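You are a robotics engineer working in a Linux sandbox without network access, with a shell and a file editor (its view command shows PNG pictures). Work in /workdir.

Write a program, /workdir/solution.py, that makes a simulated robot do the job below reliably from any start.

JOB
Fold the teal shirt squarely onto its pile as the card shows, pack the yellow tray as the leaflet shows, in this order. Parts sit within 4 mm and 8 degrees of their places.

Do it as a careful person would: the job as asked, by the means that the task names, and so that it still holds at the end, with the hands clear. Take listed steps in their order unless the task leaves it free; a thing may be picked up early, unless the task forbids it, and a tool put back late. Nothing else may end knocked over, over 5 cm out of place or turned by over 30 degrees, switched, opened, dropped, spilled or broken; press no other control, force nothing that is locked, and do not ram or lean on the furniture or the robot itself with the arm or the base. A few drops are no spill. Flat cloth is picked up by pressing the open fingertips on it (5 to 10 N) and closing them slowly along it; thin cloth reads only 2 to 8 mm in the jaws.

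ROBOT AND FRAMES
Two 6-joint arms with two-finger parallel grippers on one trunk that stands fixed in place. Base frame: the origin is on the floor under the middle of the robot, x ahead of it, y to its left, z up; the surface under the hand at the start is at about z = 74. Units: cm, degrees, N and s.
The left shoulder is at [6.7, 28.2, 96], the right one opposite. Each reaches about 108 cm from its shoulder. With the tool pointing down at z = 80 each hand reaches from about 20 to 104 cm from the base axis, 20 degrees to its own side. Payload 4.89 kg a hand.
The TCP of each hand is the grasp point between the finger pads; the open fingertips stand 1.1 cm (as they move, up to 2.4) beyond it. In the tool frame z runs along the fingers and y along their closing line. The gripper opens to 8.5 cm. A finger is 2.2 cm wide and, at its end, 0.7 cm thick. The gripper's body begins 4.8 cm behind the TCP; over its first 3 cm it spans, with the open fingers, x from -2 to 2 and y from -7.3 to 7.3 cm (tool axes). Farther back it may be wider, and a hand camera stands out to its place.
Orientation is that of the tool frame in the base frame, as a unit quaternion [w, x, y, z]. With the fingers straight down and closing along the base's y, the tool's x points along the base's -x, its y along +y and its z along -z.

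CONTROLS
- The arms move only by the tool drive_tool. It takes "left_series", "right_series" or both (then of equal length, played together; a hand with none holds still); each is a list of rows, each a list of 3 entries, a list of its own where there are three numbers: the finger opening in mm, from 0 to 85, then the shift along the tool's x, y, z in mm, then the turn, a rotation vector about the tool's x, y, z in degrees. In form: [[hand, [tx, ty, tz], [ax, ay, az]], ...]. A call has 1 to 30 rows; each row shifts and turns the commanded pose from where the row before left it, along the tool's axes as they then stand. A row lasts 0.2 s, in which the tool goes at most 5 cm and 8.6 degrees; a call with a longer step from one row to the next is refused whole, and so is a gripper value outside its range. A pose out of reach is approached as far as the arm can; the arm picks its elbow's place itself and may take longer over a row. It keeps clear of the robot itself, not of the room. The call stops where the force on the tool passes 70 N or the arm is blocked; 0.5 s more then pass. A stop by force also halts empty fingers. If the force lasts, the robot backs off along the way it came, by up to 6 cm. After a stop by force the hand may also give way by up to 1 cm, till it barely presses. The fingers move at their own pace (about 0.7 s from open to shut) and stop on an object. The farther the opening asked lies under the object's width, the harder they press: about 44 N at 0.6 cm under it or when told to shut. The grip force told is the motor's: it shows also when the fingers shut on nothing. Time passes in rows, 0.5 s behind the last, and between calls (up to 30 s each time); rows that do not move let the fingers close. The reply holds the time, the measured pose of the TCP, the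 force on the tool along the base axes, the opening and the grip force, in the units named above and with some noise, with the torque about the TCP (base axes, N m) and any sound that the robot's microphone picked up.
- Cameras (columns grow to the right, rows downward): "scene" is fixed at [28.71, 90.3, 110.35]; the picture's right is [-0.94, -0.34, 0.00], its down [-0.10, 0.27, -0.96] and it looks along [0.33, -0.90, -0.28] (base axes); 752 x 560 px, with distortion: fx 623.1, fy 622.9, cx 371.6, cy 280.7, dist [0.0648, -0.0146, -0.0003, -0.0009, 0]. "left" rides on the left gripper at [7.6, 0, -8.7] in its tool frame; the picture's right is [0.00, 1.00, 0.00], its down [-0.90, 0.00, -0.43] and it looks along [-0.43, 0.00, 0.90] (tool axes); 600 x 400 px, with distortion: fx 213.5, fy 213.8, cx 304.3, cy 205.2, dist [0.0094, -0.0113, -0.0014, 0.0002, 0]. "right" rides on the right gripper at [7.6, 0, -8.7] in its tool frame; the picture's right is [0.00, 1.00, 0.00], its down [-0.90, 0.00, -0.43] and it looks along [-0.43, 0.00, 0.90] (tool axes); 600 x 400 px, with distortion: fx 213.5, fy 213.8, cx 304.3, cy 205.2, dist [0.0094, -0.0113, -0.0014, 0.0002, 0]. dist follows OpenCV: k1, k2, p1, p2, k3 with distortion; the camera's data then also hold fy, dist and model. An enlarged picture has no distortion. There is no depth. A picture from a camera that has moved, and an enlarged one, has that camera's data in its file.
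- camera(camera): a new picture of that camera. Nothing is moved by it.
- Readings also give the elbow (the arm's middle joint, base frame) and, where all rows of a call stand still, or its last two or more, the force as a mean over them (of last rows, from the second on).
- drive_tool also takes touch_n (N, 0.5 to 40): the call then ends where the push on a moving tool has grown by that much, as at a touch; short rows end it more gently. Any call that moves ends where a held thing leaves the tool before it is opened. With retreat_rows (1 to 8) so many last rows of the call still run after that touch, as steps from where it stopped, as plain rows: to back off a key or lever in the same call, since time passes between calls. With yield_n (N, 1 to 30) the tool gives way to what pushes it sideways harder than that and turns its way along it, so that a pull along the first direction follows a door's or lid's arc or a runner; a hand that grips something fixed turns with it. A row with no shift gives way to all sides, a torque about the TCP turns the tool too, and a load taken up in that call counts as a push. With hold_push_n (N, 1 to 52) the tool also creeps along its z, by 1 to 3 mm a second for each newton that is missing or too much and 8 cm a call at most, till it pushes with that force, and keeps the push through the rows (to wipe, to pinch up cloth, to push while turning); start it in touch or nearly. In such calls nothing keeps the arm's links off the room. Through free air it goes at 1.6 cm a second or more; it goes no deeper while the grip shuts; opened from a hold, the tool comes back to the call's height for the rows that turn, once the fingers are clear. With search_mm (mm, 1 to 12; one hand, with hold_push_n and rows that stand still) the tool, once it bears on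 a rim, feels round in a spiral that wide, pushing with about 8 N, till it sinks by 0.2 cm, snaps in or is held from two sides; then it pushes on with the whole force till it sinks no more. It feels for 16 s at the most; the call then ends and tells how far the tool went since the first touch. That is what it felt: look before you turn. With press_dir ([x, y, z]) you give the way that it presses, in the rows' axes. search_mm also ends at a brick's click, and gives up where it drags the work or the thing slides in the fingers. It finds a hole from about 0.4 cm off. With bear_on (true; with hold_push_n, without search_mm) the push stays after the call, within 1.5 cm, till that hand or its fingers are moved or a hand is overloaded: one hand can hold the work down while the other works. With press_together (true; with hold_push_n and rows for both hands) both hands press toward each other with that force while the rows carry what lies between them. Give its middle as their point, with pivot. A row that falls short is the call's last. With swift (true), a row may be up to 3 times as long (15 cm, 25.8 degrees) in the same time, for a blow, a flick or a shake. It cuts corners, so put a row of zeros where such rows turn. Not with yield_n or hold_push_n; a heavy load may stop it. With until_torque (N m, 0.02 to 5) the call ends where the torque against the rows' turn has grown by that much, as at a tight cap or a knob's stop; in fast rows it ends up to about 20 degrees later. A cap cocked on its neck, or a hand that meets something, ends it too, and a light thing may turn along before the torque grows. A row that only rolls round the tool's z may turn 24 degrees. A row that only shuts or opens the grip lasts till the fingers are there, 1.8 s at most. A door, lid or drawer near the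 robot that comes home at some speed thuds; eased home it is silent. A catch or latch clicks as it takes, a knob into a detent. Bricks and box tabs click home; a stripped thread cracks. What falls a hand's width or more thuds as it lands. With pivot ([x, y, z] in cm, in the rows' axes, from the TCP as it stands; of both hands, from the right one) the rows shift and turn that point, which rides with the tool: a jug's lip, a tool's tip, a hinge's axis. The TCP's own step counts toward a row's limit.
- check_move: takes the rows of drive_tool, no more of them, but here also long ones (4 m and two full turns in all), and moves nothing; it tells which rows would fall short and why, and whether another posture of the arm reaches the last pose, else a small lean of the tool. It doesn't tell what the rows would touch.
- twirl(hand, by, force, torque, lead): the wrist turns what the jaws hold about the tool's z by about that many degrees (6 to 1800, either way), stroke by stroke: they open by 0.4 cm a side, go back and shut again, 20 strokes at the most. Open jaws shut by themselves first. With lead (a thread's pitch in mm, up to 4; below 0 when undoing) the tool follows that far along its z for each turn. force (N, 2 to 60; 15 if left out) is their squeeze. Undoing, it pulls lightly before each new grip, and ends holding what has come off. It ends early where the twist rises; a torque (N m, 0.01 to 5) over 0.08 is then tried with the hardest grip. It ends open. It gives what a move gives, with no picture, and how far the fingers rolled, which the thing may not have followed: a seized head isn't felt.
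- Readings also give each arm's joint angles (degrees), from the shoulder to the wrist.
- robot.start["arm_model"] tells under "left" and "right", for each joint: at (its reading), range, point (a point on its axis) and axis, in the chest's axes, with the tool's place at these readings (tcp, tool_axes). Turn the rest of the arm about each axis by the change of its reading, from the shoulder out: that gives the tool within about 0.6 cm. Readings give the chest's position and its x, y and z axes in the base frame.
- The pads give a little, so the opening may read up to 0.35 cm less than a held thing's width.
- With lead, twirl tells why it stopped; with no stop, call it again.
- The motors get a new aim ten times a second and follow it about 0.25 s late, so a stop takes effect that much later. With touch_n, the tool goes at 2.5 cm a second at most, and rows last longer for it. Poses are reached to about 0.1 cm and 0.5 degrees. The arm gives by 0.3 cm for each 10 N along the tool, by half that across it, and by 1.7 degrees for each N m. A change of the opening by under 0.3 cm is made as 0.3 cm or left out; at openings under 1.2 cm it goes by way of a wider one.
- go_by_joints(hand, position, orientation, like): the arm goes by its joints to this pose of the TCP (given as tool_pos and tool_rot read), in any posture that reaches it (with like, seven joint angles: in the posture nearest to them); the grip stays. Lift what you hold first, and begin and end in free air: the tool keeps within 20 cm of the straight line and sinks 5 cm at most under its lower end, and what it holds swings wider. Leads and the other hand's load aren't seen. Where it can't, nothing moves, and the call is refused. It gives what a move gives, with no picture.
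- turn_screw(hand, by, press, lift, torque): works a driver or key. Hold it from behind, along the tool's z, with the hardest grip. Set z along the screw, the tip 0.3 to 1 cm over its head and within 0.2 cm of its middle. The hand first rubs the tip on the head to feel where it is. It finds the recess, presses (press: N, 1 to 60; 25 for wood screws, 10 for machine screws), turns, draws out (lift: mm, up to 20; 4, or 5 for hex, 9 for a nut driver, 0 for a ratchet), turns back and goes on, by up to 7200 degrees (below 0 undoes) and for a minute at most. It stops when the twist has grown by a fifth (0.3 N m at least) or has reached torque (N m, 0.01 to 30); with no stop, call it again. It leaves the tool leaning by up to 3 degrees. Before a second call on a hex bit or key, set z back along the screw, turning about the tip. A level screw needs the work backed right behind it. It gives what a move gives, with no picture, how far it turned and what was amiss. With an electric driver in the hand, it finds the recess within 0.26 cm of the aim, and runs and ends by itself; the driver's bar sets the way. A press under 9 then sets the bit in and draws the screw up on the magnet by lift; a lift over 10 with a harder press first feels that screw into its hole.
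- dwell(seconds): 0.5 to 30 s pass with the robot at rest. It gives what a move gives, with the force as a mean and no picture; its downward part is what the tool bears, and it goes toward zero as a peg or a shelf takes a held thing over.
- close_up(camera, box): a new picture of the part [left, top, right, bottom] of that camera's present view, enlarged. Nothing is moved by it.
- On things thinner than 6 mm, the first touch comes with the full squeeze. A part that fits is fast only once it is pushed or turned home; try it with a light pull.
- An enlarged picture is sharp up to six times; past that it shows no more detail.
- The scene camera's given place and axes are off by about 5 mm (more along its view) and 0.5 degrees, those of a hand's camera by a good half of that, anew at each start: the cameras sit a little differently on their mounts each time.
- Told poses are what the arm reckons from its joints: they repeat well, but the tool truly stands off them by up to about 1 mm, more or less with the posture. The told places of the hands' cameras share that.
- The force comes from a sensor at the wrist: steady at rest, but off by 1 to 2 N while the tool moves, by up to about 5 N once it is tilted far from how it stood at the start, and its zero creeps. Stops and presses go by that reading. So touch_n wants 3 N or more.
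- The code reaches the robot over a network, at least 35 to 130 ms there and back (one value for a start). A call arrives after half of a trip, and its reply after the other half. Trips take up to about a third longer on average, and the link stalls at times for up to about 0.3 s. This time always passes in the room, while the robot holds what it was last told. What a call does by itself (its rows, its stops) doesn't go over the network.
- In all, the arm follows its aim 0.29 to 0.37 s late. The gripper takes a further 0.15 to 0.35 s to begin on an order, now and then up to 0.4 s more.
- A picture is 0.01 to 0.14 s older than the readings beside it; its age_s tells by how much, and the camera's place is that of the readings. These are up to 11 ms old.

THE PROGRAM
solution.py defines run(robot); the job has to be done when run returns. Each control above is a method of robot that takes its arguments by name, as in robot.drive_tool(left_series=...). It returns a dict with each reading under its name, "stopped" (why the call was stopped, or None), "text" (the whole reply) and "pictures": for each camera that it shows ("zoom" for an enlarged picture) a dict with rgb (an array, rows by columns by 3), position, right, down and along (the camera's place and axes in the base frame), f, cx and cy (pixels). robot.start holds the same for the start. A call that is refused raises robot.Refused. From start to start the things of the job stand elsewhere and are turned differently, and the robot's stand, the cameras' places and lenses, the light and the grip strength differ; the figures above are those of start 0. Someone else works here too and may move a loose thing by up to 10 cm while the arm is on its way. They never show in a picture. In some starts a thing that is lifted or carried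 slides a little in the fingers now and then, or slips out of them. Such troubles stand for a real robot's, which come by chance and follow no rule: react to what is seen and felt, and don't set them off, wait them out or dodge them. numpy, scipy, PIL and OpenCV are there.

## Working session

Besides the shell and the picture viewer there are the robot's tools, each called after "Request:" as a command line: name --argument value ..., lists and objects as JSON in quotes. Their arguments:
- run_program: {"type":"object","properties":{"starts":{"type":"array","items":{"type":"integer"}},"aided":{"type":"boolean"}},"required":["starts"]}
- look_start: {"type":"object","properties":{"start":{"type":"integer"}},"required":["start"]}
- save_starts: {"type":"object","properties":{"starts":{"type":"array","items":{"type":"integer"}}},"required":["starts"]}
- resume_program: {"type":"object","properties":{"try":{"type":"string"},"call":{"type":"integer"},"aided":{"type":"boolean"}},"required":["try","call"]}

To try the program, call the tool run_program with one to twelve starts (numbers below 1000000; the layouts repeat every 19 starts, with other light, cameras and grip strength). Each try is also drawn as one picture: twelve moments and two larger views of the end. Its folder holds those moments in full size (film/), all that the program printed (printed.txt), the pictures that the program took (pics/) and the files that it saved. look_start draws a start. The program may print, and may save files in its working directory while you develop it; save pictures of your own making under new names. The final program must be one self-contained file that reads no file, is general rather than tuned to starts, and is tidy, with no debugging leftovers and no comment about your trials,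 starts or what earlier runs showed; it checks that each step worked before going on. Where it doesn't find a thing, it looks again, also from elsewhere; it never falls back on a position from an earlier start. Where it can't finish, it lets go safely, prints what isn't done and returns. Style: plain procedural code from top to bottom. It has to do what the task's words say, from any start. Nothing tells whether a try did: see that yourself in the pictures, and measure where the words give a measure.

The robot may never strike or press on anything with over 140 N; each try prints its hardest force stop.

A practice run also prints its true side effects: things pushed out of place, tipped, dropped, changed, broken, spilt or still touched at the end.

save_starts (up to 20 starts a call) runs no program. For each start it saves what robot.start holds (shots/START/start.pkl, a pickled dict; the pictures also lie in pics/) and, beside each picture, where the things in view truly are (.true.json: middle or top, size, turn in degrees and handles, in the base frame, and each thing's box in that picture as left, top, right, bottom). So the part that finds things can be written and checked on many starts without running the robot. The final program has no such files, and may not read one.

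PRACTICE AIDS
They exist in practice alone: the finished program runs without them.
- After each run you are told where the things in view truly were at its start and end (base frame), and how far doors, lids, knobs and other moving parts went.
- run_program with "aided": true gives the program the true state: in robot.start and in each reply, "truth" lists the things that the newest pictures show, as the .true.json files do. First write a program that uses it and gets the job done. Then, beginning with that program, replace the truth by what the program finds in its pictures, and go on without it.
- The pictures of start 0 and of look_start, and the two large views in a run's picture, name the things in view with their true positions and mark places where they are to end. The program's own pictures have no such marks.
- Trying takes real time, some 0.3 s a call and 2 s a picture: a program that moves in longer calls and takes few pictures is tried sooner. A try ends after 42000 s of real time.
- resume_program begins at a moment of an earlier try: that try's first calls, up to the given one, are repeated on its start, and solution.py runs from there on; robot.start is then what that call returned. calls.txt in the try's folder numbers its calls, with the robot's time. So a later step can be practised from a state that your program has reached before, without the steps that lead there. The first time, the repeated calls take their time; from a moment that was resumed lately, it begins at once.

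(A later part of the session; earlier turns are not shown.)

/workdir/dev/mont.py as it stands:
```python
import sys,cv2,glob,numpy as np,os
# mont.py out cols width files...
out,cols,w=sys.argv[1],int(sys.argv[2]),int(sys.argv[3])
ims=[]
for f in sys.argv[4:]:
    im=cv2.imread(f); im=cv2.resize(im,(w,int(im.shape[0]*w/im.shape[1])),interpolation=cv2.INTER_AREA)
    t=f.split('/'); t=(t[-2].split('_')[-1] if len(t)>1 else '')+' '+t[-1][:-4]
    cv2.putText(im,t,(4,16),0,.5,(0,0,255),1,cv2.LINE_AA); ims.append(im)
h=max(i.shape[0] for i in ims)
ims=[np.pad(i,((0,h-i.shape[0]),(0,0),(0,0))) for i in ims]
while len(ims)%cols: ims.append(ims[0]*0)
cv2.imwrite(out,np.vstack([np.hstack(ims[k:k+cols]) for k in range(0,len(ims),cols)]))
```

```bash
cd /workdir; cat dev/s3_tray.py
```

```text
# ----------------------------------------------------- the tray and its items

TRAY = rectangle(17.0, 18.6)
TRAY_TOP = TABLE + 1.3
POCKET_FLOOR = TABLE + 0.4
TRAY_COLOUR = (185, 160, 52)
POCKET_COLOUR = (110, 92, 22)
LABEL = (158, 156, 152)
GRIP_HEIGHT = 1.2
ROLL_YAW = 70.0
LETTER_SLANT = 3.0
NUDGES = 0.2 * np.array([(0, 0), (1, 0), (-1, 0), (0, 1), (0, -1), (1, 1), (-1, -1), (1, -1), (-1, 1)])

# In the leaflet's order. pocket: in the tray's frame; face: length and width of the level part of its top;
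# layers: how it looks from above; edge, levels, tint: outline, heights and colour of its clearest edge.
ITEMS = {
    'whistle box': dict(size=(5.6, 3.4, 2.6), pocket=(4.6, 6.1), face=(4.8, 2.8), colour=(78, 50, 100),
                        layers=[(rectangle(5.8, 3.6), (78, 50, 100)), (rectangle(4.7, 2.4), LABEL)],
                        edge=rectangle(5.6, 3.4), levels=(0.0, 2.6), tint=(0.0, -1.0, 1.0)),
    'lace packet': dict(size=(7.0, 3.6, 2.4), pocket=(-3.8, 6.1), face=(6.0, 3.0), colour=(35, 34, 32),
                        layers=[(rectangle(7.3, 3.9), (35, 34, 32)), (rectangle(6.1, 2.6), LABEL)],
                        edge=rectangle(7.0, 3.6), levels=(0.0, 2.4), tint=(-0.5, -0.5, 0.0)),
    'swim cap box': dict(size=(7.5, 4.8, 2.6), pocket=(3.4, 0.0), face=(6.2, 4.2), colour=(175, 108, 128),
                         layers=[(rectangle(7.8, 5.1), (175, 108, 128)), (rectangle(6.5, 3.3), LABEL)],
                         edge=rectangle(7.5, 4.8), levels=(0.0, 2.6), tint=(0.6, -1.5, 0.9)),
    'pin tin': dict(size=(3.8, 3.8, 2.6), pocket=(-5.2, 0.0), face=(2.6, 2.2), colour=(52, 92, 62),
                    layers=[(circle(3.8), (52, 92, 62))],
                    edge=circle(3.8), levels=(0.0, 2.6), tint=(-1.2, 1.0, 0.0)),
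    'wristband': dict(size=(4.4, 4.4, 3.2), pocket=(5.2, -6.3), face=(3.0, 3.0), colour=(149, 85, 44),
                      layers=[(circle(4.4), (149, 85, 44)), (circle(2.3), (55, 40, 28))],
                      edge=circle(4.4), levels=(0.0, 3.2), tint=(1.0, -1.0, 0.0)),
    'sock roll': dict(size=(8.2, 4.6, 3.4), pocket=(-3.1, -6.3), face=(5.6, 2.8), colour=(42, 72, 117),
                      layers=[(rectangle(8.0, 4.5), (172, 170, 162)), (rectangle(3.4, 4.5), (42, 72, 117))],
                      edge=rectangle(3.4, 4.6), levels=(2.7, 3.0), tint=(-1.0, 0.0, 1.0)),
}


def is_round(name):
    return ITEMS[name]['size'][0] == ITEMS[name]['size'][1]


def footprint(name):
    if name in ITEMS:
        return circle(ITEMS[name]['size'][0]) if is_round(name) else rectangle(*ITEMS[name]['size'][:2])
    return {'tray': TRAY, 'shirt': SHIRT, 'pile': rectangle(27.0, 23.0)}[name]


def clearance(points, names):
    """The least distance between the points and those of these things whose places are known."""
    outlines = [outline_at(footprint(name), place).astype(np.float32) for name, place in state['things'].items() if name in names]
    return min([50.0] + [-cv2.pointPolygonTest(outline, (float(spot[0]), float(spot[1])), True)
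                         for outline in outlines for spot in points])


def fit_tray(pictures, place, reaches_out, calibrate=False):
    return fit(pictures, YELLOW, along_outline(TRAY), (TABLE, TRAY_TOP), place, reaches_out, calibrate)


def pocket_shade(pictures, tray):
    """How much darker it is just inside the empty pockets than just outside, if the tray lies this way round."""
    shades = []
    for name in set(ITEMS) - set(state['packed']):
        points, normals = placed(along_outline(footprint(name)), np.r_[point(tray, *ITEMS[name]['pocket'])[:2], tray[2]])
        for picture in pictures:
            inside, outside = sample(picture, np.stack([points - 0.1 * normals, points + 0.45 * normals]) + UP * TRAY_TOP)
            shades.append((outside - inside)[:, 0])
    return np.nanmean(np.concatenate(shades))


def find_tray():
    """Find the tray and which way round it lies. Its outline, seen from several sides, calibrates the left camera."""
    for u, v in ((-12.0, 38.0), (2.0, 44.0), (-8.0, 20.0)):
        picture = look('left', point(state['table'], u, v), 48.0)
        place, match = search(picture, [(TRAY, TRAY_COLOUR)], TRAY_TOP, point(state['table'], -6.0, 32.0), (22.0, 28.0), range(0, 180, 4), 0.5)
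        if match < 0.35:
            continue
        pictures = look_round('left', place, 28.0)
        fits = [fit_tray(pictures, place + [0, 0, quarter], (1.6, 0.8)) for quarter in (0, 90)]
        place, share = fit_tray(pictures, max(fits, key=lambda option: option[1])[0], (1.2, 0.6, 0.5), True)
        if share > 0.7:
            state['things']['tray'] = max((place, place + [0, 0, 180]), key=lambda tray: pocket_shade(pictures, tray))
            return
    raise RuntimeError('the tray was not found')


def look_at_tray():
    """Bring the tray's place up to date, with those of the packed items; returns the picture."""
    for _ in range(3):
        picture = look('left', state['things']['tray'], 27.0, ahead=8.0)
        tray, share = fit_tray([picture], state['things']['tray'], (1.2, 0.5))
        if share > 0.55:
            state['things']['tray'] = tray
            state['things'].update({name: np.r_[point(tray, *ITEMS[name]['pocket'])[:2], tray[2]] for name in state['packed']})
            return picture
        find_tray()
    raise RuntimeError('the tray was lost from sight')


def spot_item(name, picture, centre, halves, foot=TABLE, plain=None):
    """The rough place of an item near a centre, and how well it matches; with plain, of a bare face with that outline."""
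    item = ITEMS[name]
    ignored = [TEAL_COLOUR, TRAY_COLOUR, POCKET_COLOUR] + [ITEMS[other]['colour'] for other in ITEMS if other != name]
    layers = item['layers'] if plain is None else [(plain, item['colour'])]
    headings = range(-90, 90, 10) if len(layers[0][0]) == 4 else [0]
    return search(picture, layers, foot + item['levels'][1], centre, halves, headings, 0.3, ignored)


def sight_item(name, picture, centre, halves):
    """As spot_item, and whether it shows a side or its bottom, as it may after a fall."""
    place, match = spot_item(name, picture, centre, halves)
    sightings = [(place, match, False)]
    if name in state['troubled'] and name != 'sock roll':
        length, _, height = ITEMS[name]['size']
        for outline in (rectangle(length, height), footprint(name)):
            place, match = spot_item(name, picture, centre, halves, plain=outline)
            sightings.append((place, match - 0.02, True))
    return max(sightings, key=lambda sighting: sighting[1])


def fit_item(name, picture, place):
    item = ITEMS[name]
    return fit([picture], item['tint'], along_outline(item['edge'], 0.4, 0.3), np.add(TABLE, item['levels']), place, (0.9, 0.4))


def lettering(picture, place):
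    """The direction in which the light lettering on the tin's lid runs, and how strongly it shows."""
    points = grid((place[0], place[1], 0.0), 1.6, 1.6, TABLE + 2.6, 0.05)
    red = np.nan_to_num(sample(picture, points)[..., 0])
    strokes = np.log(red + 12)[8:-8, 8:-8]
    red *= np.linalg.norm(points[..., :2] - place[:2], axis=-1) < 1.55
    letters = points[red > (np.median(red) + red.max()) / 2][:, :2]
    along = np.linalg.eigh(np.cov(letters.T))[1][:, 1] if len(letters) > 2 else (1.0, 0.0)
    return np.degrees(np.arctan2(along[1], along[0])) + LETTER_SLANT, np.std(strokes - cv2.GaussianBlur(strokes, (0, 0), 8))


def overview(height=42.0):
    """Pictures of the whole table, each with the middle of the part that it shows."""
    return [(look(hand, point(state['table'], u, v), height), point(state['table'], 0.0, v)) for hand, u, v in (
        ('left', -10, 42), ('left', 10, 42), ('left', 0, 12), ('right', 0, -12), ('right', 12, -42), ('right', -8, -46))]


def likely_places(name, views):
    """Where the views seem to show an item, the best match first."""
    sightings = [sight_item(name, picture, centre, (28.0, 20.0)) for picture, centre in views]
    return [place for place, match, _ in sorted(sightings, key=lambda sighting: -sighting[1]) if match > 0.4]


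def survey():
    """Note roughly where the items lie."""
    views = overview()
    for name in ITEMS:
        for place in likely_places(name, views)[:1]:
            state['things'][name] = place


def hand_for(place):
    """The hand that takes what lies at a place: the left one, which packs, where it gets there upright."""
    return 'left' if place[1] > 8.0 or reaches('left', np.r_[place[:2], TABLE + 9.0], upright()) and place[1] > -14.0 else 'right'


def inspect(name, expected):
    """Look for an item from close above; returns its place and how it lies (flat, askew or tipped), or None."""
    for yaw, ahead in ((0.0, 3.0), (0.0, 3.0), (50.0, 14.0), (-50.0, 14.0)):
        back_from_leaflet = 3.0 * max(0.0, expected[0] - state['table'][0] - 18.0)
        picture = look(hand_for(expected), expected, 24.0, yaw, ahead + back_from_leaflet)
        place, match, tipped = sight_item(name, picture, expected, (13.0, 13.0))
        if match < 0.35:
            continue
        aside, expected = np.linalg.norm(place[:2] - expected[:2]), place
        if aside > 2.5:
            continue
        fitted, share = fit_item(name, picture, place)
        note('inspect', name, place, match, fitted, share)
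        if share > 0.6 and not tipped:
            place = fitted
        heading = state['things']['tray'][2] if is_round(name) else place[2]
        if name == 'pin tin':
            heading, strength = lettering(picture, place)
            note('lettering', strength, tipped)
            if name in state['troubled'] and strength < 0.12 and not tipped:
                place, tipped = spot_item(name, picture, place, (2.0, 2.0), plain=rectangle(3.8, 2.6))[0], True
        if tipped and match > 0.5:
            return place, 'tipped'
        free = clearance([place, *outline_at(footprint(name), place)], ['tray', 'pile', *ITEMS]) > 0.0
        if share > 0.6 or match > 0.5 and (not free or yaw < 0):
            return np.r_[place[:2], heading], 'flat' if share > 0.6 and free else 'askew'
    return None


def locate(name):
    """An item's place and how it lies; it is looked for on the whole table if it is gone."""
    places = [state['things'].pop(name)] if name in state['things'] else []
    for height in (None, 42.0, 34.0):
        for expected in likely_places(name, overview(height))[:3] if height else places:
            found = inspect(name, expected)
            if found:
                state['things'][name] = found[0]
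                return found
    raise RuntimeError(f'the {name} was not found')


def choose_grasp(hand, name, place, lie):
    """The best way to take an item: as upright as the reach allows, where the fingers have room, and not one that has failed.

    A square grasp is upright, central and across the item, or by its ends if it is tipped.
    """
    length, width, _ = ITEMS[name]['size']
    others = set(state['things']) - {name, 'shirt', 'tray'}
    tipped = lie == 'tipped'
    any_way = is_round(name) and not tipped
    options = []
    for roll, aside in product(range(0, 180, 15 if any_way else 90), (0.0, -0.8, 0.8) if state['failed'] and not any_way else (0.0,)):
        span = length if roll == 90 else width
        yaw = wrap(place[2] + roll, 180.0)
        frame = (place[0], place[1], yaw)
        room = clearance([point(frame, aside + u, v) for u in (-1.1, 1.1) for v in (-span / 2, span / 2)], others)
        square = aside == 0 and (any_way or (roll == 90) == tipped)
        for lean in sorted(range(-36, 37, 4), key=abs):
            axes = upright(yaw, lean, yaw)
            position = tip_at(point(frame, aside, 0.0, TABLE + GRIP_HEIGHT), axes, 10 * span)[0]
            if span < 7.6 and reaches(hand, position, axes) and reaches(hand, position + UP * 7.5, axes):
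                cost = (abs(lean) + 25 * (not square) + 40 * max(0.0, 2.3 - room) + abs(wrap(roll, 90.0)) / 10 + abs(yaw) / 30
                        + 20 * state['failed'].count((roll // 45, aside)))
                options.append(dict(cost=cost, kind=(roll // 45, aside), position=position, axes=axes, yaw=yaw, span=span,
                                    square=square and lean == 0, wide=min(OPEN, 10 * span + 20 * np.clip(room - 1.5, 0.35, 1.0))))
                break
    if not options:
        raise RuntimeError(f'the {name} lies out of reach')
    return min(options, key=lambda option: option['cost'])


def grips(hand):
    return state['now'][hand + '_finger_force'] > 1.5


def pick(name, place, lie):
    """Take an item; returns its foot and axes in the tool's frame, with a picture of it in the fingers."""
    hand, flat = hand_for(place), lie == 'flat'
    grasp = choose_grasp(hand, name, place, lie)
    position, axes, wide = grasp['position'], grasp['axes'], grasp['wide']
    over = position + UP * (3.6 if flat else 5.6)
    move({hand: [within_reach(hand, position + UP * 7.1, axes, wide), (over, axes, wide)]})
    if flat and name not in state['troubled']:
        seen, match = spot_item(name, photograph(hand), place, (3.0, 3.0))
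        note('hover', seen - place, match)
        if match < 0.2 or np.linalg.norm(seen[:2] - place[:2]) > 1.2:
            raise RuntimeError(f'the {name} has been moved')
    state['failed'].append(grasp['kind'])
    short = descend({hand: [(position, axes, wide)]}, 4)
    if short > (0.6 if flat else 3.0):
        raise RuntimeError(f'the fingers came down on something beside the {name}')
    if short > 0.1:
        position = position + UP * (short + 0.15)
    least = grasp['span'] if flat else min(ITEMS[name]['size'])
    for width in [grasp['span'], *np.arange(grasp['span'], least - 0.2, -0.3)]:
        drive({hand: [(position, axes, state['grip'][hand])] + [(position, axes, 10 * width - 3.0)] * 2})
        note('grip', opening_of(hand), state['now'][hand + '_finger_force'])
        if grips(hand):
            break
    if not grips(hand) or opening_of(hand) / 10 > grasp['span'] + (0.6 if flat else 1.2):
        raise RuntimeError(f'the {name} was not gripped')
    state['failed'].clear()
    del state['things'][name]
    position, axes = pose(hand)
    return dict(name=name, hand=hand, foot=(point(place, 0.0, 0.0) - position) @ axes * [1.0, 0.0, 1.0],
                axes=axes.T @ turn(UP, place[2]), heading=place[2], yaw=grasp['yaw'],
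                square=hand == 'left' and grasp['square'], picture=photograph(hand))


def face_of(held, rgb, slide):
    """The fine pattern that the hand's camera shows where a held item's top would be after sliding down so far."""
    item = ITEMS[held['name']]
    position, axes = held['picture']['tool']
    points = grid((0.0, 0.0, 0.0), *np.divide(item['face'], 2), item['size'][2] - slide, 0.07) @ held['axes'].T + held['foot']
    colours = sample(dict(held['picture'], rgb=rgb, opening=OPEN), points @ axes.T + position)
    pattern = colours @ (item['tint'] if held['name'] == 'wristband' else (0.5, 0.5, 0.0))
    pattern = np.nan_to_num(pattern - np.nanmean(pattern))
    pattern = cv2.GaussianBlur(pattern, (0, 0), 1.5) - cv2.GaussianBlur(pattern, (0, 0), 4.0)
    return pattern.ravel() / np.linalg.norm(pattern)


def follow(held):
    """Allow for a held item's sliding down in the fingers; returns how far it slid, nan if it has moved otherwise."""
    if not grips(held['hand']):
        raise RuntimeError(f'the {held["name"]} slipped out of the fingers')
    picture = photograph(held['hand'])
    before = face_of(held, held['picture']['rgb'], 0.0)
    match, slide = max((face_of(held, picture['rgb'], slide) @ before, slide) for slide in np.linspace(-0.8, 1.2, 41))
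    note('follow', held['name'], slide, match)
    if match < 0.5 or slide < -0.12:
        return np.nan
    held.update(foot=held['foot'] - held['axes'][:, 2] * slide, picture=picture)
    return slide


def bringing(held, place, z):
    """The waypoint that has a held item stand upright at a place, with its foot at height z."""
    axes = turn(UP, place[2]) @ held['axes'].T
    return point(place, 0.0, 0.0, z) - axes @ held['foot'], axes, state['grip'][held['hand']]


def bring(held, place, z):
    move({held['hand']: [bringing(held, place, z)]})


def lower(held, place, z, step):
    """Lower a held item till it touches something; returns how far its foot stayed over z."""
    return descend({held['hand']: [bringing(held, place, z)]}, 4, step)


def carry(held, place):
    """Lift a held item just clear of the things on its way, and take it to over a place."""
    hand = held['hand']
    position, axes = pose(hand)
    over_pile = clearance(np.linspace(position[:2], place[:2], 20), ['pile']) < 3.0
    goal = bringing(held, place, TABLE + (8.0 if over_pile else 4.7))
    move({hand: [(np.r_[position[:2], max(position[2], goal[0][2])], axes, goal[2]), goal]}, 3.6)


def open_and_rise(hand, wider, height=8.0):
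    position, axes = pose(hand)
    opening = min(OPEN, opening_of(hand) + wider)
    move({hand: [(position, axes, opening)] * 2 + [(position + UP * 2.5, axes, opening),
                                                   within_reach(hand, position + UP * height, axes, opening)]}, 1.6)


def free_spot(wish, usable, stretch=0.0):
    """The usable spot nearest to a wished one that has room round it, and all along a stretch from it."""
    spots = [spot for spot in grid(state['table'], 16.0, 52.0, TABLE, 2.0).reshape(-1, 3) if usable(spot)]
    if not spots:
        raise RuntimeError('there is no spot to put it on')
    return min(spots, key=lambda spot: np.linalg.norm(spot[:2] - wish[:2])
               + 12 * max(0.0, 8.0 - clearance(np.linspace(spot, spot + stretch, 3), state['things'])))[:2]


def handy(spot):
    """Whether the left hand takes a thing upright from round this spot."""
    return hand_for(spot + [3.0, -3.0, 0.0]) == 'left' and reaches('left', spot + [2.0, 0.0, 10.0], upright())


def set_aside(held, wish, for_left):
    """Put a held item down on a free spot near a wished one, with for_left where the left hand gets it upright."""
    hand, heading = held['hand'], held['heading']

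    def usable(spot):
        return reaches(hand, *bringing(held, np.r_[spot[:2], heading], TABLE + 10.0)) and (handy(spot) or not for_left)

    place = np.r_[free_spot(wish, usable), heading]
    carry(held, place)
    follow(held)
    bring(held, place, TABLE + 1.4)
    lower(held, place, TABLE - 0.9, 0.25)
    state['things'][held['name']] = place
    open_and_rise(hand, 16.0)


def roll_over(held):
    """Set the item in the left hand down leaning so far that it comes to rest on its next face."""
    leaning = upright(ROLL_YAW, -72.0, ROLL_YAW)
    middle = held['foot'] + held['axes'][:, 2] * 1.6
    spot = free_spot(point(state['table'], -10.0, -4.0),
                     lambda spot: handy(spot) and reaches('left', spot + UP * 10, leaning), -14.0 * leaning[:, 2])
    place = np.r_[spot, held['heading'] + ROLL_YAW - held['yaw']]
    carry(held, place)
    high, low = [(point(place, 0.0, 0.0, TABLE + height) - leaning @ middle, leaning, state['grip']['left']) for height in (4.6, 1.6)]
    move({'left': [high]})
    descend({'left': [low]}, 4, 0.3)
    state['things'][held['name']] = place
    open_and_rise('left', 16.0)
    move({'left': [(point(place, 0.0, 0.0, TABLE + 14.0), upright(ROLL_YAW), OPEN)]})


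def insert(held):
    """Lower the item that the left hand holds into its pocket, feeling round if it meets the rim; returns whether it went in."""
    name, tray = held['name'], state['things']['tray']
    heading = held['heading'] + wrap(tray[2] - held['heading'] + held['yaw'], 180.0) - held['yaw']
    pocket = np.r_[point(tray, *ITEMS[name]['pocket'])[:2], heading]
    carry(held, pocket)
    if np.isnan(follow(held)) or fit_tray([held['picture']], tray, (0.6,))[1] < 0.15:
        return False
    bring(held, pocket, TRAY_TOP + 2.7)
    for _ in range(5):
        aim = np.r_[point(tray, *ITEMS[name]['pocket'] + NUDGES[state['misses'] % len(NUDGES)])[:2], heading]
        if lower(held, aim, TRAY_TOP + 0.4, 0.5) > 0.3:
            return False
        short = lower(held, aim, POCKET_FLOOR - 0.05, 0.2)
        note('short', short)
        if short < 0.3:
            state['things'][name] = pocket
            open_and_rise('left', 7.0, 3.2)
            return True
        state['misses'] += 1
        bring(held, aim, TRAY_TOP + 0.7)
        if not abs(follow(held)) < 0.12:
            return False
    return False


def feels_seated(name):
    """Touch an item's top with the left fingertips, which stand over it, to feel that it is down on its pocket's floor."""
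    axes = pose('left')[1]
    top = point(state['things'][name], 0.0, 0.0, POCKET_FLOOR + ITEMS[name]['size'][2])
    move({'left': [tip_at(top + UP * 1.6, axes, 16.0)] * 2})
    proud = descend({'left': [tip_at(top - UP * 0.45, axes, 16.0)]}, 4, 0.25) - 0.45
    note('proud', name, proud)
    move({'left': [tip_at(top + UP * 6.0, axes, 16.0)]})
    return abs(proud) < 0.25


def looks_seated(name, picture):
    pocket = point(state['things']['tray'], *ITEMS[name]['pocket'])
    seen, match = spot_item(name, picture, pocket, (1.8, 1.8), POCKET_FLOOR)
    note('sits', name, seen[:2] - pocket[:2], match)
    return match > 0.25 and np.linalg.norm(seen[:2] - pocket[:2]) < 1.0


def let_go():
    """Lower whatever the hands hold till it rests, open them and raise them."""
    for hand in HANDS:
        position, axes = pose(hand)
        if grips(hand):
            descend({hand: [(np.r_[position[:2], TABLE + 2.0], axes, state['grip'][hand])]}, 5)
        if grips(hand) or pose(hand)[0][2] < TABLE + 12.0:
            open_and_rise(hand, 12.0 if grips(hand) else 0.0)


def retrying(step, name):
    """Repeat a step with an item till it reports success, beginning afresh whenever something goes wrong."""
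    reason = 'it would not go into its place'
    state.update(misses=0, failed=[])
    for _ in range(14):
        try:
            if step(name):
                return
        except RuntimeError as trouble:
            reason = str(trouble)
            note('trouble', reason)
            if reason.endswith('not found'):
                break
            state['troubled'].add(name)
            working_hand = min(HANDS, key=lambda hand: pose(hand)[0][2])
            state['things'].setdefault(name, np.r_[pose(working_hand)[0][:2], 0.0])
            let_go()
    raise RuntimeError(f'{name}: {reason}')


def pack_step(name):
    """Put an item into its pocket or, if the left hand can't take it squarely as it lies, lay it so that it can."""
    place, lie = locate(name)
    held = pick(name, place, lie)
    if held['square'] and lie == 'flat' and insert(held):
        if feels_seated(name) & looks_seated(name, look_at_tray()):
            state['packed'].append(name)
            return True
        raise RuntimeError('it does not sit in its pocket')
    if held['square'] and lie == 'tipped':
        roll_over(held)
    else:
        position = pose(held['hand'])[0]
        set_aside(held, np.array([position[0], max(position[1], 2.0)]), True)
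    if held['hand'] == 'left':
        look_at_tray()
    return False


def make_room_step(name):
    """Move an item off if it lies where the fingers have to pinch the shirt; returns whether it is clear."""
    shirt = state['things']['shirt']
    grabs = [point(shirt, u + along, v * side) for u, v in SIDE_GRABS for side in (1, -1) for along in (-2.0, 0.0, 1.5)]
    if clearance(grabs, [name]) < 4.0:
        place, lie = locate(name)
        if clearance(grabs, [name]) < 2.3 or lie == 'askew':
            set_aside(pick(name, place, lie), place, False)
    return True


def pack_tray():
    for _ in range(3):
        look_at_tray()
        for name in ITEMS:
            if name not in state['packed']:
                retrying(pack_step, name)
        picture = look_at_tray()
        state['packed'] = [name for name in ITEMS if looks_seated(name, picture)]
        if len(state['packed']) == len(ITEMS):
            return
    raise RuntimeError('an item does not stay in its pocket')
```

```bash
cd /workdir; cat dev/s4_run.py; cat dev/dbg.py; cat dev/d.py; cat dev/t_shirt.py; cat dev/t_stack.py; cat dev/mkstack.py; cat dev/t_tray.py
```

```text
# ----------------------------------------------------------------- the job

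def take_stock():
    """Find everything, and clear the places where the fingers have to pinch the shirt."""
    withdraw(*HANDS)
    shirt = state['things']['shirt'] = find_shirt()
    state['table'] = np.r_[shirt[:2], 0.0]
    find_pile(point(shirt, -10.0, -39.0))
    find_tray()
    survey()
    note('things', state['things'])
    for name in ITEMS:
        retrying(make_room_step, name)


def run(robot):
    state.update(robot=robot, now=dict(robot.start), grip={hand: OPEN for hand in HANDS},
                 mount={hand: np.zeros(6) for hand in HANDS}, things={}, packed=[], troubled=set())
    folded = False
    try:
        take_stock()
        fold_shirt()
        folded = True
        pack_tray()
    except (RuntimeError, robot.Refused) as trouble:
        undone = ['the shirt on its pile'] * (not folded) + [f'the {name} in the tray' for name in ITEMS if name not in state['packed']]
        print(f'Stopped: {trouble}. Not done: {", ".join(undone) or "the last check of the tray"}.')
    try:
        let_go()
        withdraw(*HANDS)
    except (RuntimeError, robot.Refused) as trouble:
        print(f'The hands could not be taken back: {trouble}.')


# ---- debug tail
import traceback, functools, time as _time
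np.set_printoptions(precision=2, suppress=True, linewidth=200)
_LOG = []
def log(*a):
    with open('log.txt', 'a') as f:
        f.write('[%6.1f #%d] ' % (state['now'].get('time_s', 0), state.get('n', 0)) + ' '.join(str(x) for x in a) + '\n')
def _short(x):
    if isinstance(x, dict):
        return '{pic}' if 'rgb' in x else '{' + ', '.join(f'{k}: {_short(v)}' for k, v in x.items() if k not in ('axes', 'face')) + '}'
    if isinstance(x, (list, tuple)):
        return '(' + ', '.join(_short(v) for v in x[:8]) + ')'
    if isinstance(x, np.ndarray):
        return str(x) if x.size < 9 else '[..]'
    if isinstance(x, float):
        return '%.2f' % x
    return str(x)[:30]
def note(*a): log(*[_short(x) if not isinstance(x, str) else x for x in a])
def _wrap(name, args=False):
    f = globals()[name]
    @functools.wraps(f)
    def g(*a, **k):
        if args: log('>', name, _short(a))
        t = _time.process_time()
        r = f(*a, **k)
        log('<', name, _short(r), 'open %.1f %.1f' % (opening_of('left'), opening_of('right')), 'cpu %.1f' % (_time.process_time() - t))
        return r
    globals()[name] = g
_call = call
def call(control, **arguments):
    reply = _call(control, **arguments)
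    state['n'] = state.get('n', 0) + 1
    extra = [l for l in reply['text'].split('\n') if l and not l.startswith(('time_s', 'left_', 'right_', 'chest', 'left joints allow', 'right joints allow'))]
    if control != 'camera' and (extra or reply['stopped']): log('NOTE', (reply['stopped'] or '')[:90], [e[:160] for e in extra if e != reply['stopped']])
    if control == 'camera': log('picture', arguments)
    elif globals().get('VERBOSE'): log('      ', control, [(reply.get(h + '_opening'), reply.get(h + '_finger_force')) for h in HANDS])
    return reply
for _n in WRAP_RESULT:
    if _n in globals(): _wrap(_n)
for _n in WRAP_ARGS:
    if _n in globals(): _wrap(_n, True)
if globals().get('DROPS'):
    _carry = carry
    def carry(held, place):
        rng = state.setdefault('rng', np.random.default_rng(int(abs(state['robot'].start['right_tool_pos'][0] * 1000 + state['robot'].start['pictures']['left']['rgb'].sum()) + DROPS * 1000)))
        count = state.setdefault('drops', {})
        if rng.random() > DROPS or count.get(held['name'], 0) >= 1 or held['hand'] == 'right' and rng.random() < 0.6:
            return _carry(held, place)
        count[held['name']] = 1
        hand = held['hand']; position, axes = pose(hand)
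        goal = bringing(held, place, TABLE + 4.7)
        rows = rows_for({hand: [(np.r_[position[:2], goal[0][2]], axes, goal[2]), goal] + [goal] * 3}, 3.6)[hand]
        k = int(rng.integers(1, len(rows) - 3))
        for r in rows[k:]: r[0] += 14
        rows = rows[:k + 3]
        if hand == 'left' and held['name'] != 'sock roll' and rng.random() < TUMBLE and not count.get('tumbled', 0) > 2:
            count['tumbled'] = count.get('tumbled', 0) + 1
            call('drive_tool', **{hand + '_series': rows[:k]})
            p, a = pose(hand)
            tilt = turn([0, 1, 0], 55) if is_round(held['name']) else turn([1, 0, 0], 52 * np.sign(a[1, 1] * (1 if p[1] > 10 else -1) + 1e-6))
            p = np.r_[p[:2], TABLE + 8.5]
            drive({hand: [(p, a, state['grip'][hand]), (p, a @ tilt, state['grip'][hand])]})
            rows = [[rows[-1][0], [0, 0, 0], [0, 0, 0]]] * 3
        call('drive_tool', **{hand + '_series': rows}); state['grip'][hand] = rows[-1][0]
        call('dwell', seconds=2); photograph(hand)
        log('DROP', held['name'], 'row', k, pose(hand)[0], [(x['centre'], x['tilt']) for x in state['now'].get('truth', []) if x['name'] == held['name']])
        raise RuntimeError('dropped on purpose')
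_run = run
def run(robot):
    try:
        _run(robot)
    except Exception as e:
        log(traceback.format_exc()); print('EXC', repr(e)[:200])
    log('mount', state['mount'])
def _shirt_truth(name):
    f = globals()[name]
    def g(*a):
        r = None
        try:
            r = f(*a)
            return r
        finally:
            T = state['now'].get('truth', [])
            sh = [t for t in T if t['name'] == 'teal sports shirt']; pl = sorted([t for t in T if t['name'].startswith('folded')], key=lambda t: -t['centre'][2])
            if sh:
                if name == 'check_stack' and pl: o, yaw, z = pl[0]['centre'], pl[0]['yaw'] + 90, 78.2
                else: o, yaw, z = point(a[0] if r is None else r, 11, 0), a[0][2], 74.0
                loc = lambda p: ((np.array(p) - [o[0], o[1], z]) @ turn(UP, yaw)).round(1).tolist()
                c = sorted([loc(p) for p in sh[0]['corners']], key=lambda p: (p[0] < 0, p[1] < 0))
                log('SHIRT', name, 'top %.1f' % (sh[0]['top_z'] - z), 'mid', loc(sh[0]['centre']), 'corners', c, 'own', [loc(p) for p in sh[0]['own_corners']], 'neck', loc(sh[0]['neck']))
    globals()[name] = g
for _n in ('measure_packet', 'check_stack'):
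    if _n in globals(): _shirt_truth(_n)
DROPS = 0.62
TUMBLE = 0.8


def run(robot):
    state.update(robot=robot, now=dict(robot.start), grip={hand: OPEN for hand in HANDS},
                 mount={hand: np.zeros(6) for hand in HANDS}, things={}, packed=[])
    withdraw(*HANDS)
    shirt = state['things']['shirt'] = find_shirt()
    state['table'] = np.r_[shirt[:2], 0.0]
    find_pile(point(shirt, -10.0, -39.0))
    fold_shirt(shirt)


def eye_pose(eye, yaw=0.0, lean=0.0):
    axes = upright(yaw) @ turn([0, 1, 0], lean)
    return np.array(eye) - axes @ [7.6, 0.0, -8.7], axes, OPEN


def stereo(pile, tag):
    pictures = []
    for u, v in ((-1, -6), (-1, 6), (6, 5), (6, -5), (2, 0)):
        move({'right': [eye_pose(point(pile, u, v, 103.0), pile[2], 6)]})
        pictures.append(photograph('right'))
    import pickle
    pickle.dump((pile, state['mount'], pictures), open(tag + '.pkl', 'wb'))
    note('TRUTH', tag, str([t for t in state['now'].get('truth', []) if 'teal' in t['name']]))


def run(robot):
    state.update(robot=robot, now=dict(robot.start), grip={hand: OPEN for hand in HANDS},
                 mount={hand: np.zeros(6) for hand in HANDS}, things={}, packed=[])
    call('dwell', seconds=0.5)
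    state['mount']['right'] = np.array(MOUNT)
    pile = np.array(PILE_AT)
    stereo(pile, 'a')
    call('dwell', seconds=20)
    photograph('right')
    note('TRUTH', 'wait', str([t for t in state['now'].get('truth', []) if 'teal' in t['name']]))
    axes = upright(pile[2])
    for u, v in ((-8.5, -4.5), (-8.5, 4.5), (0, -4.5), (0, 4.5)):
        top = point(pile, u, v, PILE_TOP)
        move({'right': [tip_at(top + UP * 6, axes, 40.0)]})
        note('short', descend({'right': [tip_at(top, axes, 40.0)]}, 10), state['now']['right_force'])
        call('dwell', seconds=1)
        note('force', state['now']['right_force'])
        move({'right': [tip_at(top + UP * 6, axes, 40.0)]})
    stereo(pile, 'b')
import sys,re,subprocess
d=f'/workdir/runs/{sys.argv[1]}'
t=open(d+'/log.txt').read()
m=re.search(r'> turn_over \(\[.*?\], \[(.*?)\]\)',t); c=re.search(r'#(\d+)\] SHIRT check_stack',t)
mt=re.findall(r"'right': array\(\[(.*?)\]\)",t)[-1]
open('/workdir/dev/k.py','w').write(f"PILE_AT={[float(x) for x in m.group(1).split()]}\nMOUNT=[{mt}]\n")
subprocess.run('./mk.sh s1_core.py s2_shirt.py t_stack.py k.py',shell=True,cwd='/workdir/dev')
print('call',c.group(1))


def run(robot):
    state.update(robot=robot, now=dict(robot.start), grip={hand: OPEN for hand in HANDS},
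                 mount={hand: np.zeros(6) for hand in HANDS}, things={}, packed=[], troubled=set())
    call('dwell', seconds=0.5)
    withdraw(*HANDS)
    state['table'] = np.array(TABLE_AT)
    find_pile(point(state['table'], -10.0, -39.0))
    find_tray()
    survey()
    pack_tray()
    withdraw(*HANDS)
```

```bash
cd /workdir; grep -n "pin tin\|lettering\|#25[0-9]\]\|#26[0-9]\]" runs/026_start16/log.txt | head -70; echo; grep -h " grip " runs/026_*/log.txt | awk '{print $(NF-1), $NF}' | sort -k2 -n | head -30
```

```text
25:[  49.0 #39] things {shirt: [82.48 -5.05 -0.06], pile: [ 73.52 -40.05  -7.21], tray: [ 66.76  33.06 270.48], whistle box: [ 96.18 -46.05  70.  ], lace packet: [ 85.68 -61.15 -60.  ], swim cap box: [82.68 29.55 80.  ], pin tin: [83.58 40.05  0.  ], wristband: [94.98 49.05  0.  ], sock roll: [96.18 33.75 60.  ]}
196:[ 475.1 #251] picture {'camera': 'left'}
197:[ 475.1 #251] inspect pin tin [83.48 40.25  0.  ] 0.89 [83.52 40.17 -0.  ] 1.00
198:[ 475.1 #251] lettering 0.19878331 False
199:[ 475.1 #251] < locate ([ 83.52  40.17 165.94], flat) open 85.2 85.2 cpu 0.0
200:[ 476.5 #253] picture {'camera': 'left'}
201:[ 476.5 #253] hover [  -0.3     0.   -165.94] 0.87
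202:[ 485.1 #255] grip 38.00 4.20
203:[ 485.1 #256] picture {'camera': 'left'}
204:[ 485.1 #256] < pick {name: pin tin, hand: left, foot: [-0.   -0.    3.48], heading: 165.94, yaw: -14.06, square: True, picture: {pic}} open 38.0 85.2 cpu 0.0
205:[ 488.1 #258] picture {'camera': 'left'}
206:[ 488.1 #258] follow pin tin 0.05 0.69
207:[ 493.0 #261] short 0.11
208:[ 495.1 #262] < insert True open 45.2 85.2 cpu 0.0
209:[ 498.8 #264] NOTE stopped in row 9 (left hand): the force on the tool changed by as much as was asked; the c []
210:[ 498.8 #264] proud pin tin -0.02
211:[ 502.9 #267] picture {'camera': 'left'}
212:[ 502.9 #267] sits pin tin [0. 0.] 0.87
213:[ 505.1 #269] picture {'camera': 'left'}
214:[ 505.1 #269] inspect wristband [95.18 49.25  0.  ] 0.91 [95.23 49.23 -0.01] 0.81
215:[ 505.1 #269] < locate ([ 95.23  49.23 270.54], flat) open 85.2 85.2 cpu 0.0
283:[ 613.9 #342] sits pin tin [0. 0.] 0.86

25.90 0.00
28.80 0.00
44.00 0.00
47.20 0.00
32.00 0.10
34.70 0.10
38.10 0.10
41.30 0.10
49.90 0.10
53.10 0.10
22.70 0.20
53.10 0.20
38.00 4.20
74.40 4.30
33.60 4.50
35.50 4.50
33.60 4.70
35.50 5.00
47.60 5.00
55.70 5.10
35.60 5.20
55.70 5.20
33.60 5.30
47.70 5.30
47.60 5.50
33.60 5.60
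33.60 5.70
35.50 5.70
35.60 5.70
44.00 5.70
```

```bash
cd /workdir; cat dev/lg.py; cat dev/stack.py; cat dev/pics.py; ls runs | tail -30; grep -h "SHIRT check" runs/02[3-6]_*/log.txt | cut -c1-260
```

```text
import sys,glob,re
# lg.py RUN [starts] : the lines of the logs that need attention
runs=[f'/workdir/runs/{sys.argv[1]}_start{s}' for s in sys.argv[2:]] or sorted(glob.glob(f'/workdir/runs/{sys.argv[1]}_*'))
for r in runs:
    print('==',r.split('/')[-1])
    for l in open(r+'/log.txt'):
        l=l.rstrip(); t=l[8:170]; w=l.split()
        if '] follow' in l:
            if abs(float(w[-2]))>0.06 or float(w[-1])<0.7: print(t)
        elif '] short' in l:
            if float(w[-1])>0.16: print(t)
        elif '] proud' in l:
            if abs(float(w[-1]))>0.15: print(t)
        elif '] sits' in l:
            if float(w[-1])<0.42: print(t)
        elif '] hover' in l:
            v=re.search(r'\[([^\[\]]*)\] [\d.]+$',l).group(1).split()
            if float(w[-1])<0.35 or float(v[0])**2+float(v[1])**2>0.8: print(t)
        elif '] inspect' in l:
            if float(w[-1])<0.65: print(t)
        elif '< locate' in l and 'flat' not in l: print(t[:56])
        elif '] stack' in l or '> roll_over' in l or '< check_stack False' in l: print(t[:70])
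        elif '] grip' in l:
            if float(w[-1])<3 or float(w[-1])>22: print(t)
        elif '] lettering' in l:
            if float(w[-2])<0.17: print(t)
        elif any(k in l for k in ('trouble','DROP','left the tool','Error','out of reach','passes','blocked')) and 'on purpose' not in l: print(t)
        elif '> find_tray' in l and float(l[1:7])>40: print(t)
        elif '< pinch False' in l: print(t)
"""stack.py RUN [starts]: rectified check_stack pictures -> tmp/m.png"""
import sys,re; sys.path.insert(0,'/workdir/dev')
from rect import *
from pics import picmap
runs=[f'/workdir/runs/{sys.argv[1]}_start{s}' for s in sys.argv[2:]] or sorted(glob.glob(f'/workdir/runs/{sys.argv[1]}_*'))
ims=[]
for d in runs:
    t=open(d+'/log.txt').read()
    m=re.search(r'> turn_over \(\[.*?\], \[(.*?)\]\)',t)
    c=re.search(r'#(\d+)\] picture[^\n]*\n[^\n]*< check_stack',t)
    if not m or not c: continue
    pile=np.array(m.group(1).split(),float)
    G['state']['mount']=mount_of(d)
    centre=np.r_[G['point'](pile,-0.3,0)[:2],pile[2]]
    im=view(picmap(d)[int(c.group(1))],centre,79.3,half=15,pitch=0.06); cv2.putText(im,d.split('start')[-1],(4,16),0,.6,(0,0,255),1); ims.append(im)
cv2.imwrite('/workdir/tmp/m.png',tile(ims,3))
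import sys,re,glob,subprocess
def picmap(run):
    calls=[int(m.group(1)) for l in open(run+'/log.txt') for m in [re.match(r'\[\s*[\d.]+ #(\d+)\] picture',l)] if m]
    files=sorted(f for f in glob.glob(run+'/pics/*.png') if '/000_' not in f)
    return dict(zip(calls,files))
if __name__=='__main__':
    # pics.py RUN cols width calls...
    m=picmap('/workdir/runs/'+sys.argv[1])
    subprocess.run(['python3','/workdir/dev/mont.py','/workdir/tmp/m.png',sys.argv[2],sys.argv[3]]+[m[int(c)] for c in sys.argv[4:]])
018_start9
019_start6
020_start10
020_start2
020_start22
020_start9
021_start22
022_start10
022_start2
022_start22
022_start9
023_start10
023_start12
023_start15
023_start2
023_start22
023_start9
024_start22
025_start10
025_start15
025_start18
025_start3
025_start7
025_start9
026_start0
026_start1
026_start10
026_start11
026_start16
026_start4
[ 208.8 #75] SHIRT check_stack top 3.1 mid [-1.6, -0.1, 1.2] corners [[9.7, 9.1, 0.7], [9.9, -9.0, 0.5], [-11.7, 7.8, 1.7], [-11.2, -8.6, 1.9]] own [[6.9, 2.3, 1.0], [5.8, -5.1, 0.4], [3.3, 4.0, 1.3], [4.2, -5.2, 1.5]] neck [10.4, 0.1, 0.1]
[ 183.1 #70] SHIRT check_stack top 3.3 mid [-1.0, 0.3, 1.2] corners [[8.5, 9.9, 0.7], [10.1, -8.2, 0.5], [-11.0, 7.4, 1.9], [-11.1, -7.5, 1.2]] own [[9.6, 6.0, 0.1], [6.6, -5.9, 0.1], [3.6, 5.6, 2.1], [4.6, -5.0, 1.4]] neck [10.5, 0.9, 0.1]
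[ 174.6 #72] SHIRT check_stack top 2.8 mid [-1.9, -0.3, 1.1] corners [[9.5, 8.6, 1.1], [8.1, -10.6, 0.8], [-10.7, 8.8, 0.8], [-12.3, -8.3, 1.5]] own [[8.3, 4.2, 0.4], [5.5, -5.1, 0.5], [2.9, 3.5, 1.4], [2.4, -5.9, 1.2]] neck [9.7, -0.5, 0.1]
[ 177.0 #70] SHIRT check_stack top 3.3 mid [-1.8, -0.0, 1.1] corners [[9.3, 8.7, 0.7], [9.1, -9.4, 0.6], [-11.3, 8.0, 1.7], [-11.8, -8.2, 1.7]] own [[6.9, 4.2, 0.2], [4.9, -4.7, 0.1], [2.8, 4.0, 1.2], [3.9, -5.7, 1.8]] neck [10.1, -0.3, 0.1]
[ 179.2 #70] SHIRT check_stack top 3.0 mid [-2.3, 0.0, 1.2] corners [[9.4, 8.4, 0.7], [8.7, -8.8, 0.7], [-11.4, 8.4, 1.9], [-12.3, -8.1, 1.4]] own [[7.3, 4.3, 0.4], [5.7, -4.3, 0.2], [1.0, 4.5, 1.5], [1.2, -6.7, 0.9]] neck [9.4, 0.3, 0.1]
[ 248.6 #101] SHIRT check_stack top 3.3 mid [-1.4, -0.2, 1.2] corners [[10.5, 8.1, 0.5], [10.0, -9.0, 0.4], [-10.5, 8.3, 0.8], [-11.6, -7.9, 1.2]] own [[7.2, 3.8, 0.1], [6.2, -6.4, 0.3], [3.2, 3.9, 1.9], [3.9, -5.9, 1.1]] neck [10.8, -1.0, 0.1]
[ 246.1 #103] SHIRT check_stack top 2.8 mid [-1.5, 0.2, 1.1] corners [[8.5, 10.2, 0.5], [9.4, -8.7, 0.7], [-11.6, 8.3, 1.5], [-11.6, -7.7, 2.1]] own [[8.0, 4.1, 0.1], [5.6, -4.8, 0.1], [3.1, 3.7, 1.4], [3.3, -5.1, 1.4]] neck [9.9, 1.4, 0.1]
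[ 243.5 #107] SHIRT check_stack top 3.1 mid [-2.5, -0.0, 1.1] corners [[8.1, 9.1, 0.4], [8.9, -8.0, 0.4], [-11.8, 8.3, 1.3], [-12.6, -7.8, 1.8]] own [[6.2, 4.2, 0.1], [5.4, -5.3, 0.4], [1.3, 3.4, 1.3], [1.7, -5.4, 1.0]] neck [9.3, 0.2, 0.1]
[ 234.0 #100] SHIRT check_stack top 3.1 mid [-1.5, 0.2, 1.1] corners [[8.7, 9.3, 0.4], [9.5, -8.6, 0.7], [-10.9, 8.4, 1.3], [-12.4, -7.5, 1.3]] own [[9.1, 5.2, 0.5], [5.3, -5.4, 0.2], [3.2, 3.9, 1.3], [3.1, -5.9, 2.0]] neck [10.3, 0.5, 0.1]
[ 273.4 #121] SHIRT check_stack top 3.1 mid [-2.7, 0.1, 1.1] corners [[8.1, 9.0, 0.6], [8.1, -9.0, 0.6], [-12.2, 8.2, 2.2], [-12.2, -7.3, 1.1]] own [[6.5, 3.1, 0.3], [4.3, -4.5, 0.5], [1.9, 3.9, 1.4], [0.7, -5.1, 1.5]] neck [9.0, -0.0, 0.1]
[ 219.1 #96] SHIRT check_stack top 3.0 mid [-2.0, 0.4, 1.1] corners [[10.0, 9.5, 0.1], [9.8, -8.7, 0.7], [-11.3, 8.6, 1.7], [-12.3, -7.4, 0.0]] own [[7.9, 5.1, 1.0], [4.0, -7.5, 0.4], [2.9, 3.7, 1.1], [2.7, -3.6, 0.6]] neck [10.8, 1.4, 0.1]
[ 241.8 #116] SHIRT check_stack top 3.3 mid [-1.6, 0.4, 1.2] corners [[8.8, 9.8, 0.2], [9.9, -8.3, 0.6], [-11.1, 8.5, 0.9], [-10.3, -7.4, 3.1]] own [[7.7, 4.6, 0.2], [5.9, -4.9, 0.6], [2.3, 5.1, 1.5], [2.9, -4.9, 1.5]] neck [10.3, 0.7, 0.1]
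[ 264.6 #117] SHIRT check_stack top 3.2 mid [-2.5, 0.6, 1.1] corners [[8.6, 10.1, 0.3], [9.0, -7.9, 0.3], [-11.9, 8.6, 2.3], [-12.7, -7.2, 1.3]] own [[6.1, 3.0, 0.1], [5.8, -4.6, 0.3], [0.7, 3.1, 1.2], [2.0, -4.6, 1.1]] neck [9.7, 1.0, 0.1]
[ 249.3 #101] SHIRT check_stack top 3.0 mid [-2.5, -0.2, 1.0] corners [[7.9, 9.9, 0.4], [9.3, -9.1, 0.5], [-12.0, 8.7, 1.6], [-13.3, -8.3, 1.3]] own [[6.7, 2.8, 0.6], [4.9, -5.4, 0.4], [2.3, 3.8, 1.2], [2.4, -3.4, 0.8]] neck [9.6, -0.9, 0.1]
[ 285.1 #124] SHIRT check_stack top 3.2 mid [-1.3, -0.0, 1.2] corners [[9.7, 8.2, 0.0], [10.0, -8.9, 0.6], [-10.4, 8.5, 0.8], [-11.7, -7.8, 0.9]] own [[8.1, 4.3, 0.2], [6.0, -4.1, 0.1], [3.3, 4.2, 1.7], [2.1, -4.9, 1.4]] neck [10.7, 0.2, 0.1]
[ 225.9 #103] SHIRT check_stack top 3.2 mid [-0.9, 0.2, 1.2] corners [[10.3, 8.9, 0.4], [10.0, -9.2, 0.2], [-10.3, 8.5, 2.1], [-11.3, -7.6, 0.7]] own [[8.0, 3.4, 0.1], [5.3, -6.5, 0.3], [3.1, 4.4, 1.3], [3.7, -4.7, 1.1]] neck [11.1, -0.1, 0.1]
[ 247.7 #115] SHIRT check_stack top 3.1 mid [-2.0, 0.1, 1.1] corners [[8.3, 9.8, 0.2], [9.3, -8.2, 0.6], [-11.9, 8.1, 1.5], [-11.7, -7.7, 2.0]] own [[7.5, 4.1, 0.6], [5.5, -5.8, 0.3], [2.1, 3.3, 1.8], [2.9, -4.9, 1.8]] neck [9.7, 0.9, 0.1]
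```

```bash
cd /workdir; for d in runs/026_* runs/025_*; do echo $d; grep -A2 " grip " $d/log.txt | grep -E " grip |< pick" | sed -E 's/.*\] grip/ g/; s/.*name: ([a-z]+).*open (.*) cpu.*/ \1 \2 |/' | tr -d '\n'; echo; done; grep -h "follow pin" runs/02[3-6]*/log.txt
```

```text
runs/026_start0
 g 46.10 16.30 sock 46.1 85.3 | g 33.50 10.50 whistle 85.3 33.5 | g 33.50 12.20 whistle 33.5 85.0 | g 33.10 12.50 whistle 33.1 85.0 | g 35.30 13.70 lace 85.3 35.3 | g 35.30 14.00 lace 35.3 85.3 | g 47.20 9.20 swim 47.2 85.3 | g 74.20 7.30 swim 74.2 85.3 | g 47.20 9.60 swim 47.2 85.3 | g 38.20 20.30 pin 38.2 85.3 | g 43.90 12.30 wristband 43.9 85.3 | g 46.40 16.80 sock 46.4 85.3 |
runs/026_start1
 g 33.60 6.10 whistle 85.1 33.6 | g 33.60 5.30 whistle 84.8 33.6 | g 33.60 6.40 whistle 33.6 84.8 | g 57.30 8.30 whistle 57.3 84.8 | g 53.10 0.10 g 53.10 0.20 g 49.90 0.10 g 47.20 0.00 g 44.00 0.00 g 41.30 0.10 g 38.10 0.10 g 34.70 0.10 g 32.00 0.10 g 28.80 0.00 g 25.90 0.00 g 22.70 0.20 g 55.70 5.90 whistle 85.1 55.7 | g 55.70 5.10 whistle 55.7 85.1 | g 55.70 5.20 whistle 55.7 85.1 | g 33.60 5.80 whistle 33.6 85.1 | g 35.50 4.50 lace 85.1 35.5 | g 35.50 6.10 lace 35.5 85.1 | g 35.50 5.00 lace 35.5 85.1 | g 47.70 6.10 swim 47.7 85.1 | g 47.70 5.30 swim 47.7 85.1 | g 38.10 17.70 pin 38.1 85.1 | g 44.00 5.70 wristband 44.0 85.1 | g 46.40 6.60 sock 46.4 85.1 |
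runs/026_start10
 g 55.70 6.20 whistle 85.1 55.7 | g 33.60 6.40 whistle 33.6 85.1 | g 35.50 5.70 lace 84.8 35.5 | g 35.50 6.40 lace 35.5 85.1 | g 35.50 7.00 lace 35.5 85.1 | g 47.70 6.80 swim 47.7 85.1 | g 47.70 6.30 swim 47.7 85.1 | g 52.80 28.60 swim 52.8 85.1 | g 47.20 6.50 swim 47.2 85.1 | g 38.10 18.30 pin 38.1 85.1 | g 38.10 18.70 pin 38.1 85.1 | g 43.50 6.60 wristband 43.5 85.1 | g 43.50 6.30 wristband 43.5 85.1 | g 46.10 9.60 sock 46.1 85.1 | g 46.10 9.50 sock 46.1 85.1 | g 46.10 9.70 sock 46.1 85.1 | g 46.10 9.90 sock 46.1 85.1 |
runs/026_start11
 g 47.70 6.90 swim 47.7 85.1 | g 47.70 6.70 swim 47.7 85.1 | g 33.60 5.90 whistle 85.1 33.6 | g 33.60 6.60 whistle 33.6 85.1 | g 35.50 6.10 lace 84.8 35.5 | g 35.50 7.80 lace 35.5 85.1 | g 35.50 6.90 lace 35.5 85.1 | g 47.70 6.50 swim 47.7 85.1 | g 38.10 17.60 pin 38.1 85.1 | g 44.20 6.40 wristband 44.2 85.1 | g 46.10 8.40 sock 46.1 85.1 | g 46.10 8.50 sock 46.1 85.1 |
runs/026_start16
 g 33.60 4.50 whistle 85.2 33.6 | g 33.60 4.70 whistle 85.2 33.6 | g 33.60 5.70 whistle 33.6 85.2 | g 33.60 5.60 whistle 33.6 85.2 | g 33.60 5.90 whistle 33.6 85.2 | g 35.60 5.70 lace 85.2 35.6 | g 35.60 5.20 lace 35.6 85.2 | g 47.60 5.50 swim 47.6 85.2 | g 74.40 4.30 swim 74.4 85.2 | g 47.60 5.00 swim 47.6 85.2 | g 38.00 4.20 pin 38.0 85.2 | g 44.00 6.10 wristband 44.0 85.2 | g 44.00 5.90 wristband 44.0 85.2 | g 46.00 5.90 sock 46.0 85.2 | g 46.00 5.80 sock 46.0 85.2 | g 46.00 5.80 sock 46.0 85.2 |
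runs/026_start4
 g 33.60 7.70 whistle 85.2 33.6 | g 33.60 7.50 whistle 84.7 33.6 | g 33.60 8.10 whistle 33.6 85.2 | g 33.60 8.70 whistle 33.6 85.2 | g 35.50 8.30 lace 85.2 35.5 | g 35.50 8.50 lace 35.5 85.2 | g 35.50 8.10 lace 35.5 85.2 | g 35.50 7.90 lace 35.5 85.2 | g 47.50 8.20 swim 47.5 85.2 | g 47.30 8.10 swim 47.3 85.2 | g 37.90 17.20 pin 37.9 85.2 | g 43.70 6.20 wristband 43.7 85.2 | g 46.10 8.80 sock 46.1 85.2 |
runs/025_start10

runs/025_start15

runs/025_start18

runs/025_start3

runs/025_start7

runs/025_start9

[ 236.7 #38] follow pin tin 0.00 0.97
[ 343.1 #95] follow pin tin 0.40 0.96
[ 563.3 #282] follow pin tin 0.05 0.98
[ 441.5 #227] follow pin tin 0.00 0.96
[ 393.7 #205] follow pin tin 0.00 0.99
[ 476.7 #253] follow pin tin 0.00 0.97
[ 502.8 #272] follow pin tin 0.00 0.99
[ 522.5 #285] follow pin tin 0.00 0.99
[ 472.5 #250] follow pin tin 0.00 0.99
[ 618.4 #321] follow pin tin 0.00 0.98
[ 520.1 #265] follow pin tin 0.00 0.99
[ 461.2 #229] follow pin tin 0.00 0.99
[ 488.1 #258] follow pin tin 0.05 0.69
[ 481.2 #263] follow pin tin 0.00 0.98
```

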